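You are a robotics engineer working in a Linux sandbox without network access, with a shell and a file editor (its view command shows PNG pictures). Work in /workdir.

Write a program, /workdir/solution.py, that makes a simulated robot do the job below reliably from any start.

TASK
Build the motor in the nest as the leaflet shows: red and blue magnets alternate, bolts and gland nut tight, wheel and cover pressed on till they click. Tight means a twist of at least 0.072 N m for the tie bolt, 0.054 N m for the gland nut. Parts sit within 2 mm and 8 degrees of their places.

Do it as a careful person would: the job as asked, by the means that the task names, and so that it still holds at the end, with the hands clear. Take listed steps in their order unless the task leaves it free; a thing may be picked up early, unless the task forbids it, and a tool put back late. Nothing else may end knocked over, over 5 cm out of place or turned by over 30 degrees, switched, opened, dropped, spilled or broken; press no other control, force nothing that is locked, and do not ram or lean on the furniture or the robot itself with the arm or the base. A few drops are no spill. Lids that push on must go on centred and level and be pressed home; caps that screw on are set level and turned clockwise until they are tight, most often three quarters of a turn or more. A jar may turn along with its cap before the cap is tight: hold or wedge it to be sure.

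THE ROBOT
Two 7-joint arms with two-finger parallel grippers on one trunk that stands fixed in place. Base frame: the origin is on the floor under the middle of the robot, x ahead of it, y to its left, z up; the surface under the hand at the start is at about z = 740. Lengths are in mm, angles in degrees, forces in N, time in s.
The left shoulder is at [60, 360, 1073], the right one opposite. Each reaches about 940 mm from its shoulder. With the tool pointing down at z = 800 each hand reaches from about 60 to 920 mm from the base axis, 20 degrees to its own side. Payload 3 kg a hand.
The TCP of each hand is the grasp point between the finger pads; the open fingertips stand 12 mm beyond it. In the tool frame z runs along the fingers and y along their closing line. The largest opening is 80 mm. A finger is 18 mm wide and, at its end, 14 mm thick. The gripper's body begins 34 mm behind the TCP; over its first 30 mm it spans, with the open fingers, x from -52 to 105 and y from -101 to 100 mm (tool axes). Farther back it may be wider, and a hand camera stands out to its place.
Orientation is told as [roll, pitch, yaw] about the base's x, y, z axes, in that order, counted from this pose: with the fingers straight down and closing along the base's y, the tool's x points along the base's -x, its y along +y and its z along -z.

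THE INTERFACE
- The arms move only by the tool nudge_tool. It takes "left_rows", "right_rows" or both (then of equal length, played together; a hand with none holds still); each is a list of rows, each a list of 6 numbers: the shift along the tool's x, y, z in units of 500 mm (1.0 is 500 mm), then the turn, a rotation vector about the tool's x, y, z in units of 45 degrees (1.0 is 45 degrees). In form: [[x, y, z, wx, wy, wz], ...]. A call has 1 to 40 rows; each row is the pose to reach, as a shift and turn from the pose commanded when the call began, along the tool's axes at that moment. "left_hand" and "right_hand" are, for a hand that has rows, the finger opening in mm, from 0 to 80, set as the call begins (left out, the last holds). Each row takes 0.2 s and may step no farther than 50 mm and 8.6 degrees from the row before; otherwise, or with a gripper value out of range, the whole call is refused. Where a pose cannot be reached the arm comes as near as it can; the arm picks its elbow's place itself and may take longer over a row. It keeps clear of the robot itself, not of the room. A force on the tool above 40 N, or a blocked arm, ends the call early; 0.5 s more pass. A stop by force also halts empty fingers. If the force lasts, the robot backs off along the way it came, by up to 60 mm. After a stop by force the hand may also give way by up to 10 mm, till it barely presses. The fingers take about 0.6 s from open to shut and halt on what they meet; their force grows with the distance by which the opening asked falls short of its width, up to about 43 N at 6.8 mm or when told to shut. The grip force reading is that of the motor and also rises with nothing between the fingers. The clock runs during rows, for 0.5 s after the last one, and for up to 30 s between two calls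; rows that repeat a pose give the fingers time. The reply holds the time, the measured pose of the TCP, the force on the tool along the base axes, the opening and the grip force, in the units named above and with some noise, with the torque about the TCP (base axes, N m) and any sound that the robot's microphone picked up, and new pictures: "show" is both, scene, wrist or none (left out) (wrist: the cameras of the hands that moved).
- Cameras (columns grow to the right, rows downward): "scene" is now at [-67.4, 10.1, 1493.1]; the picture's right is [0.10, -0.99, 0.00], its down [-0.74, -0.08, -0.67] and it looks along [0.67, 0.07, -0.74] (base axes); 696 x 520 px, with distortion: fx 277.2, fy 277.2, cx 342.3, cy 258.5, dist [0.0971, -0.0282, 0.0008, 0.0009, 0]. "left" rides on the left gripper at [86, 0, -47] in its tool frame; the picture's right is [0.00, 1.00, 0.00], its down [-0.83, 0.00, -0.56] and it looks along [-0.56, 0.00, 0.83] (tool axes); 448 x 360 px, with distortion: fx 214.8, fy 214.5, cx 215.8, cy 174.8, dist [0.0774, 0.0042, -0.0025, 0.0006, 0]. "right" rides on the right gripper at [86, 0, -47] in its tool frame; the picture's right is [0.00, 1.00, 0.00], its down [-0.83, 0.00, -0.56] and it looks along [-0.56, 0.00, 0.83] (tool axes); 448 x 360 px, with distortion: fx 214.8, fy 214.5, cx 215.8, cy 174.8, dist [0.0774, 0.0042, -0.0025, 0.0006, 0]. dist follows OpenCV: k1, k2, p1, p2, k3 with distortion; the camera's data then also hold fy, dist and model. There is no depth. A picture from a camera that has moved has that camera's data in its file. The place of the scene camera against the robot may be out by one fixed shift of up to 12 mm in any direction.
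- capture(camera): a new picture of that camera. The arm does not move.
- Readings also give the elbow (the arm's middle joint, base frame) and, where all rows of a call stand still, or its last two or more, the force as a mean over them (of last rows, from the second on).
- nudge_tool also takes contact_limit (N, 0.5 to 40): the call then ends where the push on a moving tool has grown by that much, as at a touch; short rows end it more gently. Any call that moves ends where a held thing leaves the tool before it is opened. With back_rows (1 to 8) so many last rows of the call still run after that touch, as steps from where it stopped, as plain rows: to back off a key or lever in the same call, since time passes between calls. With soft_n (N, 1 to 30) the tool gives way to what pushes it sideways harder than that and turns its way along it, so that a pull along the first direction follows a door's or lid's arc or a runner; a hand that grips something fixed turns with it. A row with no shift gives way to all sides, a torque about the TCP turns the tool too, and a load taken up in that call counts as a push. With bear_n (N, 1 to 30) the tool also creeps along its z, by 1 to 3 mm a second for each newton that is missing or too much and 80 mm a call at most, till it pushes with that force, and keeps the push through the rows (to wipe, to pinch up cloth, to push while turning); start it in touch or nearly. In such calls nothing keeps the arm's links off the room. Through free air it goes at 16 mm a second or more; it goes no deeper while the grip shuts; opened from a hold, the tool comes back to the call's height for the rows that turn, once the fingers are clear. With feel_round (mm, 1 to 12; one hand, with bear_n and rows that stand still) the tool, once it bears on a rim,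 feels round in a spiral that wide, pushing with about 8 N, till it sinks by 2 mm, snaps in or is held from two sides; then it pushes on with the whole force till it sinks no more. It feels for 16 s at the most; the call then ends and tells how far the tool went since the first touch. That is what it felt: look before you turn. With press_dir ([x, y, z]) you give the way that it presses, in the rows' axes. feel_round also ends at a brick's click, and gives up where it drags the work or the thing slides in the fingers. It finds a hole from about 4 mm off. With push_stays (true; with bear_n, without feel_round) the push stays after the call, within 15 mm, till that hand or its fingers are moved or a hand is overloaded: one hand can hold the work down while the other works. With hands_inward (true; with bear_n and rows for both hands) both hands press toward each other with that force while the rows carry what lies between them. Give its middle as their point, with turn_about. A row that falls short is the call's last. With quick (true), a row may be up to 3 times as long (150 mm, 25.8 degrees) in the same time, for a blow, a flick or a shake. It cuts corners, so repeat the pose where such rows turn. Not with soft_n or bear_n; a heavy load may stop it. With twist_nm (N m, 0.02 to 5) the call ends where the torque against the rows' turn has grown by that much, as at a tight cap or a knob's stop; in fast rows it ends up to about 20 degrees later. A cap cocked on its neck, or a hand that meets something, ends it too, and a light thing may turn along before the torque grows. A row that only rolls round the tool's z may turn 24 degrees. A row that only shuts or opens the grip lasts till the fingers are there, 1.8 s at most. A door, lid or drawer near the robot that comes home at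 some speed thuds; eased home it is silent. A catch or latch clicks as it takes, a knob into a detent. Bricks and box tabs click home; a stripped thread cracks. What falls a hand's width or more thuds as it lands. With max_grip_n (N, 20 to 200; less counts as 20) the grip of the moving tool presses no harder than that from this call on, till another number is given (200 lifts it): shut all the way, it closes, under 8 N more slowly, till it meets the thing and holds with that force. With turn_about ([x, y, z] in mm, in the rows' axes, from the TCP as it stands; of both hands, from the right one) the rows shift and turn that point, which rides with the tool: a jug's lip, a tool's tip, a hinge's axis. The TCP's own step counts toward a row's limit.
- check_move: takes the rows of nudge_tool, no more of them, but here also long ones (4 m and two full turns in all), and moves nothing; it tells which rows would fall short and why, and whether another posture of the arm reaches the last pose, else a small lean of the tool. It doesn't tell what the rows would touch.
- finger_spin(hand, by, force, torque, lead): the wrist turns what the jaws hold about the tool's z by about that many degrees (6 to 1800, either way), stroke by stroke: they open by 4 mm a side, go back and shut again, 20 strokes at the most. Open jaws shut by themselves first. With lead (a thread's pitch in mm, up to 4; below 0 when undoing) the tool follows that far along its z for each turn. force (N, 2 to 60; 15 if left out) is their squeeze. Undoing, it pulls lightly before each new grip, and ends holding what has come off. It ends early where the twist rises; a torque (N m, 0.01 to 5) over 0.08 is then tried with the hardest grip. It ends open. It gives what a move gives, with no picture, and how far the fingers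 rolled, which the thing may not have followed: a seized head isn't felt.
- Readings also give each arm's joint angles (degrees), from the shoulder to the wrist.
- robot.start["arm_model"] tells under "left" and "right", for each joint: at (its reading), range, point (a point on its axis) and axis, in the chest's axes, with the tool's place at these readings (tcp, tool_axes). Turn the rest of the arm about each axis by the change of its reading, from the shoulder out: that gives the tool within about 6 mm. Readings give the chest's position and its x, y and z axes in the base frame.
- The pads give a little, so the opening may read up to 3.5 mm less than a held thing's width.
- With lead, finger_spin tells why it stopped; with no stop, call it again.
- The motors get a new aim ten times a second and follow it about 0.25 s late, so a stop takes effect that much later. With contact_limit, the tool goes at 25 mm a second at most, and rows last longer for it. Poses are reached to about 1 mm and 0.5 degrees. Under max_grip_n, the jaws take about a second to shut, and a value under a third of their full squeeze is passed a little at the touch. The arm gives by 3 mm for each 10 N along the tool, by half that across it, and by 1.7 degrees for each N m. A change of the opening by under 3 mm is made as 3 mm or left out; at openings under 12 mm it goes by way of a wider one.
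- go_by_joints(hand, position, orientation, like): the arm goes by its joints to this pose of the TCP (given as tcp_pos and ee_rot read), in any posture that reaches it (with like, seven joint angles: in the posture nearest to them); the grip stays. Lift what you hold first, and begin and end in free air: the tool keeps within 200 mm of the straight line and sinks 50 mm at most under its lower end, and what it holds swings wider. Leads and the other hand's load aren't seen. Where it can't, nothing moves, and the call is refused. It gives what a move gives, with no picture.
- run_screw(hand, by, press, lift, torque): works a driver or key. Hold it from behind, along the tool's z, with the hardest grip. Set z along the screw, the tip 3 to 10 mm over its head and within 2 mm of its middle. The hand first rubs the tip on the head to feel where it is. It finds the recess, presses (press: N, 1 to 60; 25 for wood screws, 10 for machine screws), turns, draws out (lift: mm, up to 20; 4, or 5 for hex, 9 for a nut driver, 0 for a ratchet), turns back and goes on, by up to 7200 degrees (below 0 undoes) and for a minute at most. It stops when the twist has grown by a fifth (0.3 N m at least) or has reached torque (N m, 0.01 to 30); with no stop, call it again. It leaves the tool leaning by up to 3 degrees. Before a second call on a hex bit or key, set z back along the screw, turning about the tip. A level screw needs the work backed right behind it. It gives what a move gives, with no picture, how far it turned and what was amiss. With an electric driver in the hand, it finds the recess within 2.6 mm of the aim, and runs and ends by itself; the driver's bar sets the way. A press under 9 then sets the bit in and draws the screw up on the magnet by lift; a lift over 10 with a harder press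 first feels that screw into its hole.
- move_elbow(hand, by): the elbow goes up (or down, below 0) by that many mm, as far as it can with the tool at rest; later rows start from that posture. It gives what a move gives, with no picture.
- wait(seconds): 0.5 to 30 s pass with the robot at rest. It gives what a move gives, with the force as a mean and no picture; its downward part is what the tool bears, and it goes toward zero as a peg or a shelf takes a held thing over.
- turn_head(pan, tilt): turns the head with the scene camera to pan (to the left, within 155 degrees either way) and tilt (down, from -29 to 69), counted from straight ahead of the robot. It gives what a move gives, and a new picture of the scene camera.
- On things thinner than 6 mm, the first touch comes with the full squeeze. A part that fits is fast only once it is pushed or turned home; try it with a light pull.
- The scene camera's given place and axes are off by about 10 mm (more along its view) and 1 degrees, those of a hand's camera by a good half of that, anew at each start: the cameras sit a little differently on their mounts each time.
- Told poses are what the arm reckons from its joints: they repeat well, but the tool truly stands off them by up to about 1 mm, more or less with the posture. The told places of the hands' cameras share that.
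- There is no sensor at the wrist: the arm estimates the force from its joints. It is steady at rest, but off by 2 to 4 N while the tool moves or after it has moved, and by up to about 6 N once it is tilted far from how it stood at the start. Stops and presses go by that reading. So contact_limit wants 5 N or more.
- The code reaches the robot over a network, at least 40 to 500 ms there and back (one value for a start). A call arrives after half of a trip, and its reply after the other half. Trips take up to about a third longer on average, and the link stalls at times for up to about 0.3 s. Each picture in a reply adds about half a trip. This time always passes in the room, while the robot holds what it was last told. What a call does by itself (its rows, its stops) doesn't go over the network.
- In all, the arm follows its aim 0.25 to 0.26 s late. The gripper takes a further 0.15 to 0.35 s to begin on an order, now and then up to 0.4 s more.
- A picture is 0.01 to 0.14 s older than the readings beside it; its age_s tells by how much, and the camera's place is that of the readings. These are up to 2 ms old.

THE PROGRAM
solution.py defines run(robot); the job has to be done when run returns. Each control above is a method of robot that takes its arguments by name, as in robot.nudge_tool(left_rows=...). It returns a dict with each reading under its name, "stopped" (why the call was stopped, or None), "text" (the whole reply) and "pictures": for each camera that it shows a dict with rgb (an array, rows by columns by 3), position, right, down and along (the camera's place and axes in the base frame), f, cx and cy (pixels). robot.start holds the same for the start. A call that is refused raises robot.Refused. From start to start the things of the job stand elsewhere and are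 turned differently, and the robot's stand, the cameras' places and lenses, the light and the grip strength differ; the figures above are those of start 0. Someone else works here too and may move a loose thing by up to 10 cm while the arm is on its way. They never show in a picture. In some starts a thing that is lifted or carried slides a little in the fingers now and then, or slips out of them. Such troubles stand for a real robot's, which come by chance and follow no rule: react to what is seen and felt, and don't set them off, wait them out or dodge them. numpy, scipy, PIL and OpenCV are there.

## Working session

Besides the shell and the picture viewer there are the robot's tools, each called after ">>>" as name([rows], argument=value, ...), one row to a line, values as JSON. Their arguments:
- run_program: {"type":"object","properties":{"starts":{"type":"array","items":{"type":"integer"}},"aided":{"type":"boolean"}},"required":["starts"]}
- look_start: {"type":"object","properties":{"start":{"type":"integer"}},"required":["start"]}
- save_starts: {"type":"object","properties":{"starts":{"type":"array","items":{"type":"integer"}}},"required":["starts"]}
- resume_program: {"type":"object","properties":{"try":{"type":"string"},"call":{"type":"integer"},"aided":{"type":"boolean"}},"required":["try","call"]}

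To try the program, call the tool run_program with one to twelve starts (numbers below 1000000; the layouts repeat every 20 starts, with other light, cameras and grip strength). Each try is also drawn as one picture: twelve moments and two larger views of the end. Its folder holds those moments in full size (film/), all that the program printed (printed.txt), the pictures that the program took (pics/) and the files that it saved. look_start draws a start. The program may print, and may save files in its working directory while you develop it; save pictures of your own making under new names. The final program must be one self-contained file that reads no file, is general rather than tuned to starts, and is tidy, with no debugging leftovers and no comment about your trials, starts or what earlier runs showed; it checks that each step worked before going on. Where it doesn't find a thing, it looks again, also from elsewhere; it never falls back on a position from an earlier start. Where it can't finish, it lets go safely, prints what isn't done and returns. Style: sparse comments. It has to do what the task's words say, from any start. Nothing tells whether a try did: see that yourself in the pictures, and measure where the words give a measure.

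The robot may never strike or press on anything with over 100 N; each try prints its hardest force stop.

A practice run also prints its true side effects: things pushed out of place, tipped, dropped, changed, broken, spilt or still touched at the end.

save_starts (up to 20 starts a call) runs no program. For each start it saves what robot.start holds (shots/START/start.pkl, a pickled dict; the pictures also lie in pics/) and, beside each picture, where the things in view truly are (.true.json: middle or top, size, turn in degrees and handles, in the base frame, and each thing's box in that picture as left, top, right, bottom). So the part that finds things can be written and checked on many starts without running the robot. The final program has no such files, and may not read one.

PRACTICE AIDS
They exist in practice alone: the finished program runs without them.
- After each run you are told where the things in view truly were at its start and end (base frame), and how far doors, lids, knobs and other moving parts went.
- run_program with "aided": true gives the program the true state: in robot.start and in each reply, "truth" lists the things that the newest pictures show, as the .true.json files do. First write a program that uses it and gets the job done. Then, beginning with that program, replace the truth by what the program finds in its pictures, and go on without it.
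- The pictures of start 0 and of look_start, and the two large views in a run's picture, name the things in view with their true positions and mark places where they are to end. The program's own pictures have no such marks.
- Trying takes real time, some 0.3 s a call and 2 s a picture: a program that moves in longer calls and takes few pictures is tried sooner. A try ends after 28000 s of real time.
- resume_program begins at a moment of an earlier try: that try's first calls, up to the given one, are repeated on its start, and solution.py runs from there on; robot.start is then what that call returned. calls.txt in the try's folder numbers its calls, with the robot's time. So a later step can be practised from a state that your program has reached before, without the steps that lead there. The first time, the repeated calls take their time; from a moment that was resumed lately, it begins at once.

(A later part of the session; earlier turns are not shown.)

```bash
cd /workdir; ls dev; wc -l dev/v*.py; ls runs | tail -30
```

```text
base.py
dv.py
e1.py
ed.py
fix16.pkl
h_dev.py
h_log.py
lay.py
layouts.pkl
leaflets.pkl
lg.py
meas.py
mk.py
nests.pkl
old
qcal.py
sheet.py
survey.pkl
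survey2.pkl
t1.py
t2.py
t3.py
t4.py
t5.py
t6.py
t7.py
t8.py
t9.py
v1_geom.py
v2_parts.py
v3_arm.py
v4_bench.py
v5_sight.py
v6_plans.py
v7_hands.py
v8_job.py
x.py
x1.py
x2.py
x3.py
x4.py
x5.py
x6.py
   458 dev/v1_geom.py
   119 dev/v2_parts.py
   277 dev/v3_arm.py
   152 dev/v4_bench.py
   351 dev/v5_sight.py
   194 dev/v6_plans.py
   163 dev/v7_hands.py
   291 dev/v8_job.py
  2005 total
032_start286
032_start289
032_start290
032_start291
033_start300
033_start301
033_start304
033_start305
033_start310
033_start312
033_start313
033_start314
033_start315
033_start317
033_start318
033_start319
034_start312
035_start36
036_start322
036_start323
036_start326
036_start327
036_start328
036_start329
036_start331
036_start334
036_start336
036_start337
036_start338
036_start339
```

```bash
cd /workdir/dev; cat v1_geom.py v2_parts.py
```

```text
"""Builds the brushless motor in its nest, following the leaflet's steps."""
import functools
import itertools

import cv2
import numpy as np
from scipy import ndimage
from scipy.optimize import least_squares, linear_sum_assignment
from scipy.spatial.transform import Rotation


# ---------------------------------------------------------------- poses

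def pose(x=0.0, y=0.0, z=0.0, yaw=0.0, roll=0.0, pitch=0.0):
    T = np.eye(4)
    T[:3, :3] = Rotation.from_euler("xyz", [roll, pitch, yaw], degrees=True).as_matrix()
    T[:3, 3] = x, y, z
    return T


def twist(v):
    """Pose from a shift and a rotation vector in degrees."""
    T = np.eye(4)
    T[:3, :3] = Rotation.from_rotvec(v[3:6], degrees=True).as_matrix()
    T[:3, 3] = v[:3]
    return T


def untwist(T):
    return np.r_[T[:3, 3], Rotation.from_matrix(T[:3, :3]).as_rotvec(degrees=True)]


def inv(T):
    out = np.eye(4)
    out[:3, :3] = T[:3, :3].T
    out[:3, 3] = -T[:3, :3].T @ T[:3, 3]
    return out


def apply(T, points):
    return np.asarray(points, float) @ T[:3, :3].T + T[:3, 3]


def shifted(T, x=0.0, y=0.0, z=0.0):
    out = T.copy()
    out[:3, 3] += x, y, z
    return out


def wrap(angle, period=360.0):
    return (angle + period / 2) % period - period / 2


def unit(v):
    return v / (np.linalg.norm(v, axis=-1, keepdims=True) + 1e-9)


def square_to(v, axis):
    """The way of v, without what lies along the unit axis."""
    return unit(v - (v * axis).sum(-1, keepdims=True) * axis)


def spread(poses, points):
    """The points as each of the poses carries them."""
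    poses = np.asarray(poses)
    return points @ poses[:, :3, :3].transpose(0, 2, 1) + poses[:, None, :3, 3]


def about(point, turn):
    """A turn (rotation vector, degrees) about a point."""
    return twist(np.r_[point, turn]) @ pose(*-np.asarray(point))


def yaw_of(T):
    return np.degrees(np.arctan2(T[..., 1, 0] - T[..., 0, 1], T[..., 0, 0] + T[..., 1, 1]))


def tilt_of(T):
    return np.degrees(np.arccos(np.clip(T[..., 2, 2], -1, 1)))


def apart(A, B):
    return float(np.hypot(*(A[:2, 3] - B[:2, 3])))


DOWN = np.diag([-1.0, 1.0, -1.0, 1.0])
UP = np.array([0.0, 0.0, 1.0])


# ---------------------------------------------------------------- shapes

class Disc:
    def __init__(self, r, x=0.0, y=0.0):
        self.r, self.c = r, np.array([x, y], float)
        a = np.arange(20) * np.pi / 10
        self.p = self.c + r * np.c_[np.cos(a), np.sin(a)]

    def outside(self, q):
        return np.hypot(q[..., 0] - self.c[0], q[..., 1] - self.c[1]) - self.r

    def rim(self, step):
        n = 4 * max(3, int(np.pi * self.r / step / 2))
        a = (np.arange(n) + 0.5) * 2 * np.pi / n
        out = np.c_[np.cos(a), np.sin(a)]
        return self.c + self.r * out, out

    def sides(self, eye):
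        d = eye[:2] - self.c
        if np.hypot(*d) < 1.2 * self.r:
            return np.zeros((0, 2)), np.zeros((0, 2))
        a = np.arctan2(d[1], d[0]) + np.arccos(self.r / np.hypot(*d)) * np.array([-1, 1])
        out = np.c_[np.cos(a), np.sin(a)]
        return self.c + self.r * out, out


class Poly:
    """Convex outline, corners given anticlockwise."""

    def __init__(self, corners):
        self.p = np.array(corners, float)
        self.d = np.roll(self.p, -1, 0) - self.p
        self.n = unit(np.c_[self.d[:, 1], -self.d[:, 0]])
        self.h = (self.n * self.p).sum(1)
        self.c = self.p.mean(0)
        self.r = np.linalg.norm(self.p - self.c, axis=1).max()

    def outside(self, q):
        return (q[..., :2] @ self.n.T - self.h).max(-1)

    def rim(self, step):
        points, out = [], []
        for p, d, n in zip(self.p, self.d, self.n):
            length = np.hypot(*d)
            k = max(1, int((length - 1.5) / step))
            along = 0.5 + (np.arange(k) - (k - 1) / 2) * step / length
            points.append(p + along[:, None] * d)
            out.append(np.tile(n, (k, 1)))
        return np.vstack(points), np.vstack(out)

    def sides(self, eye):
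        front = self.n @ eye[:2] > self.h
        edge = front != np.roll(front, 1)
        out = self.n + np.roll(self.n, 1, 0)
        return self.p[edge], unit(out)[edge]


def box(a, b, x=0.0, y=0.0, cut=0.0):
    """Rectangle of half sizes a, b, its corners cut by that much."""
    if not cut:
        return Poly([(x + a, y - b), (x + a, y + b), (x - a, y + b), (x - a, y - b)])
    quarter = [(a, b - cut), (a - cut, b)]
    half = quarter + [(-u, v) for u, v in quarter[::-1]]
    return Poly(np.array(half + [(-u, -v) for u, v in half]) + (x, y))


def rounded(a, r):
    """Square of half size a with corners of that radius."""
    angles = np.radians([quarter + t for quarter in range(0, 360, 90) for t in (0, 30, 60, 90)])
    return Poly((a - r) * np.repeat(corners(1), 4, 0) + r * np.c_[np.cos(angles), np.sin(angles)])


def corners(d):
    return [(d, d), (-d, d), (-d, -d), (d, -d)]


def hull(points):
    return Poly(cv2.convexHull(np.round(points[:, :2], 1).astype(np.float32))[:, 0])


class Slab:
    """An upright prism. show: its edges worth matching (top, sides, bottom, holes' rims above and under)."""

    def __init__(self, outline, z0, z1, show="", holes=()):
        self.outline, self.z0, self.z1, self.show = outline, z0, z1, show
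        self.holes = [h if isinstance(h, tuple) else (h, z0 - 1, z1 + 1) for h in holes]
        self.points = np.array([(x, y, z) for z in (z0, z1) for x, y in outline.p])

    def distance(self, q):
        return np.maximum(self.outline.outside(q), np.maximum(self.z0 - q[..., 2], q[..., 2] - self.z1))

    def hides(self, points, eye, grow):
        ray = eye - points + 1e-6
        offset, flat = points[:, :2] - self.outline.c, (ray[:, :2] ** 2).sum(1)
        middle = -(offset * ray[:, :2]).sum(1) / flat
        half = np.sqrt(np.maximum(middle ** 2 - ((offset ** 2).sum(1) - (self.outline.r + grow) ** 2) / flat, 0))
        levels = (np.array([self.z0 + 0.1, self.z1 - 0.1]) - points[:, 2:]) / ray[:, 2:]
        near = np.maximum(np.maximum(levels.min(1), middle - half), 0.003)
        far = np.minimum(np.minimum(levels.max(1), middle + half), 1.0)
        hidden = far > near
        if hidden.any():
            t = near[hidden, None] + (far - near)[hidden, None] * np.linspace(0.01, 0.99, 11)
            q = points[hidden, None] + t[..., None] * ray[hidden, None]
            inside = self.outline.outside(q) < grow
            for hole, low, high in self.holes:
                inside &= ~((hole.outside(q) < -grow) & (q[..., 2] >= low) & (q[..., 2] <= high))
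            hidden[hidden] = inside.any(1)
        return hidden


class Shape:
    """A thing made of slabs, with further marks (outline, z) on its faces."""

    def __init__(self, *slabs, marks=(), step=1.2):
        self.slabs, self.step = slabs, step
        rims = list(marks)
        for s in slabs:
            rims += [(s.outline, z) for key, z in (("t", s.z1), ("b", s.z0)) if key in s.show]
            rims += [(h[0], z) for key, z in (("h", s.z1), ("u", s.z0)) if key in s.show for h in s.holes
                     if h[1] < z < h[2]]
        self.rims = []
        for outline, z in rims:
            p, out = outline.rim(step)
            zero = np.zeros(len(p))
            self.rims.append((np.c_[p, zero + z], np.c_[-out[:, 1], out[:, 0], zero], np.c_[out, zero]))
        self.points = np.vstack([s.points for s in slabs])
        self.height = self.points[:, 2].max()
        self.middle = (self.points.min(0) + self.points.max(0)) / 2
        self.radius = np.linalg.norm(self.points - self.middle, axis=1).max()

    def distance(self, q):
        return np.min([s.distance(q) for s in self.slabs], 0)

    @functools.lru_cache(None)
    def skin(self, step):
        """Points on the surface, about that far apart."""
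        points = []
        for s in self.slabs:
            rim = s.outline.rim(step)[0]
            rim = np.vstack([rim, s.outline.p]) if isinstance(s.outline, Poly) else rim
            face = lattice(s.outline.r, step)[:, :2] + s.outline.c
            face = face[s.outline.outside(face) < -1]
            points += [(*p, z) for z in np.linspace(s.z0, s.z1, int((s.z1 - s.z0) / step) + 2) for p in rim]
            points += [(*p, z) for z in (s.z0, s.z1) for p in face]
        points = np.array(points)
        return points[self.distance(points) > -0.5]

    def hides(self, points, eye, grow):
        return np.any([s.hides(points, eye, grow) for s in self.slabs], 0)

    def edges(self, eye):
        """Points, tangents, outward normals and curve numbers of the edges seen from eye."""
        curves = list(self.rims)
        for s in self.slabs:
            if "s" in s.show:
                p, out = s.outline.sides(eye)
                z = np.arange(s.z0 + 1, s.z1 - 0.5, 1.5 * self.step)
                n = len(p) * len(z)
                curves.append((np.c_[np.repeat(p, len(z), 0), np.tile(z, len(p))], np.tile([0, 0, 1.0], (n, 1)),
                               np.c_[np.repeat(out, len(z), 0), np.zeros(n)]))
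        ids = np.concatenate([np.full(len(c[0]), i) for i, c in enumerate(curves)])
        P, T, N = (np.vstack([c[k] for c in curves]) for k in range(3))
        seen = ~self.hides(P, eye, -0.25)
        return P[seen], T[seen], N[seen], ids[seen]


# ---------------------------------------------------------------- pictures

class View:
    """One picture; told is the camera's pose as reported, camera the corrected one."""

    def __init__(self, picture, fix=np.eye(4), shift=0.0):
        self.rgb = picture["rgb"]
        self.image = self.rgb.astype(np.float32)
        self.f = np.array([picture["f"], picture.get("fy", picture["f"])])
        self.c = np.array([picture["cx"], picture["cy"]])
        self.dist = np.array(picture.get("dist", np.zeros(5)), float)
        self.told = np.eye(4)
        axes = np.array([picture["right"], picture["down"], picture["along"]]).T
        self.told[:3, :3] = Rotation.from_matrix(axes).as_matrix()
        self.told[:3, 3] = np.add(picture["position"], shift)
        self.camera, self.blockers = self.told @ fix, []
        self.size = np.array(self.rgb.shape[1::-1])
        self._fields = {}
        grey = self.image.mean(2)
        soft = np.log(cv2.GaussianBlur(self.image, (0, 0), 0.7) + 4)
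        self.tint = soft[..., ::2] - soft[..., 1:2]
        self.noise = max(0.4, 1.48 * np.median(np.abs(cv2.Laplacian(grey, cv2.CV_32F))) / 3.0)

    def correct(self, fix, shift):
        self.told = shifted(self.told, *shift)
        self.camera, self.blockers = self.told @ fix, [(shape, shifted(T, *shift)) for shape, T in self.blockers]

    def pixels(self, q):
        """Pixels of points given in the camera's frame."""
        depth = np.maximum(q[..., 2], 1e-3)
        x, y = np.clip(q[..., 0] / depth, -1.9, 1.9), np.clip(q[..., 1] / depth, -1.9, 1.9)
        k1, k2, p1, p2, k3 = self.dist
        r2 = np.minimum(x * x + y * y, 2.6)
        g = 1 + r2 * (k1 + r2 * (k2 + r2 * k3))
        return np.stack([x * g + 2 * p1 * x * y + p2 * (r2 + 2 * x * x),
                         y * g + p1 * (r2 + 2 * y * y) + 2 * p2 * x * y], -1) * self.f + self.c

    def project(self, points):
        return self.pixels(apply(inv(self.camera), points))

    def colours(self, points, others, image):
        """What the image holds at those of the points that show."""
        uv = self.project(points)
        return sample(image, uv[self.within(uv) & unhidden(points, self.camera[:3, 3], (*others, *self.blockers))])

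    def on_level(self, uv, z):
        K = np.array([[self.f[0], 0, self.c[0]], [0, self.f[1], self.c[1]], [0, 0, 1]])
        n = cv2.undistortPoints(np.asarray(uv, float).reshape(-1, 1, 2), K, self.dist).reshape(-1, 2)
        rays = np.c_[n, np.ones(len(n))] @ self.camera[:3, :3].T
        return self.camera[:3, 3] + rays * (z - self.camera[2, 3]) / np.minimum(rays[:, 2:], -1e-3)

    def within(self, uv, border=3):
        return ((uv >= border) & (uv <= self.size - 1 - border)).all(-1)

    def outline(self, things, grow=0):
        """Mask of the pixels that these (shape, pose) cover, grown by that many pixels."""
        mask = np.zeros(self.rgb.shape[:2], np.uint8)
        for shape, T in things:
            for slab in shape.slabs:
                q = apply(inv(self.camera) @ T, np.vstack([slab.points, (slab.points + np.roll(slab.points, 1, 0)) / 2]))
                if (q[:, 2] > 5).sum() > 2:
                    uv = np.round(8 * self.pixels(q[q[:, 2] > 5])).astype(np.int32)
                    cv2.fillConvexPoly(mask, cv2.convexHull(uv), 1, shift=3)
        brush = np.ones((2 * abs(grow) + 1,) * 2, np.uint8)
        return (cv2.dilate if grow > 0 else cv2.erode)(mask, brush) > 0

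    def field(self, blur):
        """Edge strength by direction, as a vector at twice the edge's angle, of length below 1."""
        if blur not in self._fields:
            soft = cv2.GaussianBlur(self.image, (0, 0), blur)
            gx, gy = (cv2.Sobel(soft, cv2.CV_32F, *d, ksize=3) / 8 for d in ((1, 0), (0, 1)))
            xx, yy, xy = (gx * gx).mean(2), (gy * gy).mean(2), (gx * gy).mean(2)
            level = (0.03 * soft.mean(2) + 1.0) / np.hypot(blur, 1.0) + 0.7 * self.noise / blur ** 2
            self._fields[blur] = np.dstack([xx - yy, 2 * xy]) / (xx + yy + level ** 2)[..., None]
        return self._fields[blur]


def sample(image, uv):
    n = uv.size // 2
    flat = np.zeros((n // 256 + 1, 256, 2), np.float32)
    flat.reshape(-1, 2)[:n] = uv.reshape(-1, 2)
    out = cv2.remap(image, flat, None, cv2.INTER_LINEAR, borderMode=cv2.BORDER_REPLICATE)
    return out.reshape(-1, *image.shape[2:])[:n].reshape(uv.shape[:-1] + image.shape[2:])


def unhidden(points, eye, things):
    """Which points none of the things (shape, pose) hides from the eye."""
    seen = np.ones(len(points), bool)
    for shape, T in things:
        back = inv(T)
        q, e = apply(back, points), apply(back, eye)
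        near = np.linalg.norm(np.cross(shape.middle - e, unit(q - e)), axis=1) < shape.radius + 1
        if near.any():
            seen[near] &= ~shape.hides(q[near], e, 0.6)
    return seen


def visible_edges(view, shape, Q, others):
    """The edges that show with the shape at Q (camera frame): points, outward normals, curves, pixels, pixel normals."""
    P, T, N, ids = shape.edges(inv(Q)[:3, 3])
    uv = view.pixels(apply(Q, P))
    d = view.pixels(apply(Q, P + 0.1 * T)) - uv
    n = np.c_[d[:, 1], -d[:, 0]] / (np.linalg.norm(d, axis=1)[:, None] + 1e-9)
    keep = view.within(uv) & unhidden(apply(view.camera @ Q, P), view.camera[:3, 3], (*others, *view.blockers))
    return P[keep], N[keep], ids[keep], uv[keep], n[keep]


def nearest_edges(view, uv, n, window):
    """Offset along n to the best edge within the window, and a weight from its contrast."""
    steps = np.arange(-window - 1.5, window + 1.51, 0.5)
    t = np.c_[-n[:, 1], n[:, 0]]
    line = uv[:, None] + steps[None, :, None] * n[:, None]
    profile = sum(sample(view.image, line + k * t[:, None]) for k in (-1.2, -0.4, 0.4, 1.2)) / 4
    slope = (profile[:, 4:] + 2 * profile[:, 3:-1] - 2 * profile[:, 1:-3] - profile[:, :-4]) / 4
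    g = np.sqrt((slope ** 2).mean(2))
    at = steps[3:-3]
    mid = g[:, 1:-1]
    peaks = np.where((mid >= g[:, :-2]) & (mid >= g[:, 2:]), mid, 0)
    k = (np.sqrt(peaks) * np.exp(-0.5 * (at / (0.7 * window)) ** 2)).argmax(1)
    i = np.arange(len(k))
    a, b, c = g[i, k], g[i, k + 1], g[i, k + 2]
    offset = at[k] + 0.25 * (a - c) / np.minimum(a - 2 * b + c, -1e-6)
    level = 0.035 * profile.mean((1, 2)) + 0.8 * view.noise + 0.5
    strength = peaks[i, k] ** 2
    return np.clip(offset, -window - 1, window + 1), strength / (strength + level ** 2)


class Fit:
    def __init__(self, x, score, count):
        self.x, self.score, self.count, self.pose = x, score, count, None


def refine(views, shape, place, x0, sigma, others=(), windows=(4, 3, 2, 1.5, 1.5), start=None, slack=0.3):
    """Fits the numbers x, where place(x, view) is the shape's pose in the camera's frame, to the pictures' edges.

    x0 and sigma are the prior; each curve may also grow or shrink by about slack mm."""
    x0, sigma = np.array(x0, float), np.array(sigma, float)
    x = x0.copy() if start is None else np.array(start, float)
    m, curves = len(x), len(shape.rims) + len(shape.slabs)
    grown = np.zeros(curves)
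    prior = np.r_[1 / sigma ** 2, np.full(curves, 1 / slack ** 2)]
    for window in windows:
        rows = []
        for view in views:
            Q = place(x, view)
            P, N, ids, _, n = visible_edges(view, shape, Q, others)
            if len(P) < 4:
                continue
            P = P + N * grown[ids, None]
            uv = view.pixels(apply(Q, P))
            J = np.zeros((len(P), m + curves))
            for k in range(m):
                moved = view.pixels(apply(place(x + 0.01 * np.eye(m)[k], view), P))
                J[:, k] = ((moved - uv) * n).sum(1) / 0.01
            J[np.arange(len(P)), m + ids] = ((view.pixels(apply(Q, P + 0.01 * N)) - uv) * n).sum(1) / 0.01
            rows.append((J, *nearest_edges(view, uv, n, window)))
        if not rows:
            return Fit(x, 0.0, 0)
        J, r, w = (np.concatenate(c) for c in zip(*rows))
        step = np.zeros(m + curves)
        for scale in (0.6, 0.4, 0.3):
            weight = w / (1 + ((r - J @ step) / (scale * window)) ** 2) ** 2
            H = J.T @ (J * weight[:, None]) + np.diag(prior)
            step = np.linalg.solve(H, J.T @ (weight * r) - prior * np.r_[x - x0, grown])
        x, grown = x + step[:m], grown + step[m:]
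    score = float(np.mean(w * np.exp(-0.5 * ((r - J @ step) / 0.7) ** 2)))
    return Fit(x, score, len(r))


def lattice(span, step, heights=(0.0,)):
    g = np.arange(-int(span / step), int(span / step) + 1) * step
    return np.array([(x, y, z) for x in g for y in g for z in heights], float)


def scan(views, shape, poses, shifts, others=(), blur=1.2, most=140):
    """For each pose the shift at which the shape's edges match the pictures best: [(score, pose)], best first."""
    found = []
    for T in poses:
        total, weight = 0.0, 1e-6
        for view in views:
            back = inv(view.camera)
            P, _, _, _, n = visible_edges(view, shape, back @ T, others)
            if len(P) < 12:
                continue
            pick = np.linspace(0, len(P) - 1, min(most, len(P))).astype(int)
            uv = view.pixels(apply(back @ T, P[pick])[None] + (shifts @ back[:3, :3].T)[:, None])
            along = np.c_[n[pick, 0] ** 2 - n[pick, 1] ** 2, 2 * n[pick, 0] * n[pick, 1]]
            total = total + len(P) * ((sample(view.field(blur), uv) * along).sum(-1) * view.within(uv, 1)).mean(1)
            weight += len(P)
        found.append((float(np.max(total) / weight), shifted(T, *shifts[np.argmax(total)])))
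    return sorted(found, key=lambda f: -f[0])


def settle(views, shape, T, sigma, others=(), **options):
    """The shape's pose near T as the pictures show it; sigma is the doubt in shift and turn about its middle."""
    middle = apply(T, shape.middle)

    def moved(x):
        return shifted(about(middle, x[3:]) @ T, *x[:3])

    fit = refine(views, shape, lambda x, view: inv(view.camera) @ moved(x), np.zeros(6), sigma, others, **options)
    fit.pose = moved(fit.x)
    return fit


# ---------------------------------------------------------------- the kit (mm; z = 0 is a thing's underside)

BOLT_HOLES = corners(23.5)
SLOTS = [(11.8, 0.0), (0.0, 11.8), (-11.8, 0.0), (0.0, -11.8)]

NEST = Shape(Slab(box(61, 61), 0, 6, "t"),
             Slab(box(42.5, 42.5, cut=6), 6, 40, "ts", [(Disc(19.5), 36.2, 41), Disc(5.3)]),
             *(Slab(box(*((4.6, 6.5, s * 35, t * 20.7) if k else (6.5, 4.6, t * 20.7, s * 35))), 40, 45)
               for k in (0, 1) for s in (-1, 1) for t in (-1, 1)),
             marks=[(Disc(19.5), 40), (Disc(5.3), 36.2)], step=2.0)
FLANGE = Shape(Slab(box(30, 30, cut=3), 3, 10, "ts", [(Disc(13.2), 6, 11), Disc(7)]),
               Slab(Disc(24.7), 10, 13.5, "", [Disc(13.6)]), Slab(Disc(19), 0, 3, "", [Disc(7)]),
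               marks=[(Disc(14.2), 13.5), (Disc(7.1), 6), (Disc(24), 13.7), *((Disc(2.2, *c), 10) for c in BOLT_HOLES)])
SHIELD = Shape(Slab(box(30, 30, cut=3), 0, 12.3, "ts", [Disc(6)]),
               Slab(Disc(23.9), 12.3, 16.2, "th", [Disc(21.6)]),
               *(Slab(Disc(2.6, *c), 12.3, 17) for c in corners(11.3)),
               *(Slab(Disc(1.3, *c), 17, 23.5) for c in corners(11.3)),
               marks=[(Disc(6), 12.5), *((Disc(2.55, *c), 12.3) for c in BOLT_HOLES)])
ROTOR = Shape(Slab(Disc(3.5), 0, 1.4), Slab(Disc(4.8), 1.4, 40, "sb"), Slab(Disc(6.5), 40, 45), Slab(Disc(16.4), 45, 76.5, "tsb"),
              Slab(Disc(4.8), 76.5, 107, "ts"), Slab(Disc(2.9), 107, 114.6, "ts"), step=1.0,
              marks=[(box(6.2, 2.2, x, y) if y else box(2.2, 6.2, x, y), 76.7) for x, y in SLOTS])
STATOR = Shape(Slab(box(29.7, 29.7, cut=17), 0, 52, "tsbh", [Disc(24.8)]), Slab(Disc(24.8), 4, 44, "", [Disc(17.5)]),
               Slab(box(2, 8, -32), 30, 42), step=1.6)
BEARING = Shape(Slab(Disc(12.9), 0.3, 7.9, "tb", [Disc(5)]), marks=[(Disc(10.7), 7.9), (Disc(7.1), 7.9), (Disc(4.95), 7.9)])
RING = Shape(Slab(Disc(16), 0.3, 3, "tb"), Slab(Disc(8), 3, 7.8, "th", [Disc(4.9)]))
WASHER = Shape(Slab(Disc(12), 0, 1.4, "t", [Disc(5.3)]))
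MAGNET = Shape(Slab(box(6, 2), 1.2, 28.4, "tsb"), Slab(box(5.2, 1.2), 0, 29.6, "tb"), step=0.7)
BOLT = Shape(Slab(Disc(2.15), 0.6, 66, "s"), Slab(Disc(4.4), 66, 70, "tsb"), step=0.7)
BOLT_HOLE = Shape(Slab(Disc(4), 62, 63, "h", [Disc(2.55)]), step=0.7)
BOARD = Shape(Slab(Disc(20.3), 0, 1.6, "t", [Disc(6.5)]), Slab(box(2.8, 6.2, -16), 1.6, 7.6, "t"),
              marks=[(Disc(3.1, *c), 1.6) for c in corners(11.3)])
WHEEL = Shape(Slab(Disc(12), 0, 9, "tsb"), Slab(Disc(6.5), 9, 10, "h", [Disc(3)]), step=1.0)
COVER = Shape(Slab(Disc(26.6), 0, 21.3, "tsb"), Slab(Disc(25), 21.3, 23), Slab(Disc(7.5), 23, 32, "th", [Disc(4.8)]),
              step=1.6)
NUT = Shape(Slab(Disc(11.8), 0, 11, "sb"), Slab(Disc(11), 11, 15, "th", [Disc(3.8)]), step=1.0)
DRIVER = Shape(Slab(Disc(3), 0, 85), Slab(Disc(13), 85, 118), Slab(box(6, 3.3, -24.7), 102, 108, "t"),
               Slab(rounded(20.8, 6), 118, 217, "tsb"), Slab(box(17, 17), 113, 221), step=1.6,
               marks=[(box(5, 1), 221), (box(1, 5), 221)])

# Fixtures in the nest's frame.
TRAY = Shape(Slab(box(22, 110, 80, 298), 0, 8, "t"),
             *(Slab(Disc(r, 80, y), 8, z) for y in (211, 269, 327, 385) for r, z in ((8, 16.8), (4.4, 24))), step=4)
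MAGNET_RACK = Shape(Slab(box(16, 72, -50, -170), 0, 16, "t"), step=4)
BOLT_RACK = Shape(Slab(box(14, 72, 105, -145), 0, 46, "t"), step=4)
TOOL_STAND = Shape(Slab(box(35, 95, 100, -350), 0, 70, "t"), step=4)
ROTOR_STAND = Shape(Slab(box(26, 26, 75, 125, cut=5), 0, 44, "th", [Disc(5.3, 75, 125)]), step=2)
BOARD_STAND = Shape(Slab(Disc(21, -35, -310), 0, 6), Slab(Disc(9, -35, -310), 6, 16.8))
FIXTURES = [NEST, TRAY, MAGNET_RACK, BOLT_RACK, TOOL_STAND, ROTOR_STAND, BOARD_STAND]
NEST_PLATE = Shape(NEST.slabs[0])
PROPS = Shape(Slab(Disc(4, 100, -395), 0, 100), Slab(Disc(17, 100, -395), 90, 198), Slab(box(100, 130, 395, 450), 0, 110), step=50)
WALLS = Shape(Slab(box(900, 50, 0, 705), 0, 900), Slab(box(50, 900, 525, 0), 0, 900), step=50)
LEAFLET = Shape(*(Slab(box(85 - 6.25 * k, 107, 82 + 6.25 * k, y), 0, 19.2 * (k + 1)) for k in range(13) for y in (-107, 107)),
                step=50)


class Hold:
    """Where the jaws can pinch a part: the width there, a point on its axis, how far the TCP stays short of that point,
    the turns of the jaws that suit (None: any) and how far they may sit off the middle. With placing, the part can go
    into the motor from this hold."""

    def __init__(self, width, z, short=0.0, jaws=None, aside=0.0, placing=False, girth=0.0):
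        self.width, self.z, self.short, self.jaws, self.aside, self.placing = width, z, short, jaws, aside, placing
        self.girth = max(girth, width)


class Part:
    """seat and home are poses in the nest's frame; the part looks the same after each period of turn (0: round) and,
    with flips, upside down. Over its seat it meets the motor at the height entry and may be let go below the height
    loose. It is aimed at the part named onto. plug: the middle of its white connector, and its period without that.
    press: the opening with which the fingertips can press it down."""

    def __init__(self, name, shape, seat, entry, loose, holds, period=0, flips=False, home=None, onto=None, plug=None,
                 press=None):
        self.name, self.shape, self.seat, self.entry, self.loose, self.holds = name, shape, seat, entry, loose, holds
        self.period, self.flips, self.home, self.onto, self.plug, self.press = period, flips, home, onto, plug, press
        self.flip, self.slender = pose(z=shape.height, roll=180), shape.height > 2 * holds[0].width
        self.pose, self.lost, self.oriented, self.fitted, self.fast, self.colour = None, False, True, False, False, 0

    @property
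    def middle(self):
        return apply(self.pose, self.shape.middle)


def kit():
    square, eight, wide, flat = (0, 90, 180, 270), range(0, 360, 45), (90, 270), (0, 180)

    def top(*numbers):
        return Hold(*numbers, placing=True)

    def bearing(name, z, entry, loose, short, y, onto):
        return Part(name, BEARING, pose(z=z), entry, loose, [top(25.6, 5.5, short)], 0, True, pose(80, y, 17), onto,
                    press=13 if onto else 0)

    parts = [
        Part("flange", FLANGE, pose(z=37), 6, 4.5, [top(60, 7, 7, square, 20)], 90),
        bearing("front bearing", 44, 7, 6.2, 9, 211, None),
        Part("rotor", ROTOR, pose(z=12), 40, 5, [top(9.6, 94), Hold(32.8, 56), Hold(9.6, 28)], 90),
        *(Part(f"magnet {i + 1}", MAGNET, None, 30, 18, [top(12, 27, 0, wide), Hold(12, 1, 0, wide), Hold(4, 1, 0, flat)],
               180, True, pose(-50, -116 - 36 * i, 4), "rotor") for i in range(4)),
        Part("balance ring", RING, pose(z=88.5), 38.5, 15, [top(32, 2, 5.5), top(16, 6, 9.8)], home=pose(80, 327, 17),
             onto="rotor", press=13),
        Part("stator", STATOR, pose(z=47.5), 80, 3, [top(59.4, 49, 2, eight), Hold(59.4, 8, 6, eight)], 360,
             plug=((-32, 0, 39), 45)),
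        bearing("rear bearing", 97, 30, 12, 6, 269, "rotor"),
        Part("washer", WASHER, pose(z=105), 22, 10, [top(24, 1.2, 6)], 0, True, pose(80, 385, 17), "rotor", press=13),
        Part("shield", SHIELD, pose(z=97.5), 30, 3, [top(60, 9, 6, square, 20)], 90),
        *(Part(f"bolt {i + 1}", BOLT, pose(*c, 47), 63, 24, [Hold(4.4, 55.5, placing=True, girth=8.8), Hold(4.4, 34), Hold(4.4, 12)],
               home=pose(105, -91 - 36 * i, 4), onto="shield") for i, c in enumerate(BOLT_HOLES)),
        Part("driver", DRIVER, pose(100, -306, 5), 65, 2, [top(42, 199, 0, square), Hold(42, 135, 0, square)], 360,
             home=pose(100, -306, 5)),
        Part("hall board", BOARD, pose(z=114.5), 12.5, 5, [top(40.6, 1.2, 7.5)], 360, home=pose(-35, -310, 17), onto="shield",
             plug=((-16, 0, 5), 90)),
        Part("wheel", WHEEL, pose(z=119), 8, 4.5, [top(24, 6.5, 7.7)], flips=True, onto="rotor", press=0),
        Part("cover", COVER, pose(z=110), 20, 3.2, [top(53.2, 17, 2)], onto="shield", press=0),
        Part("gland nut", NUT, pose(z=137), 6, 4.6, [top(23.6, 10, 4)], onto="cover"),
    ]
    return {p.name: p for p in parts}
```

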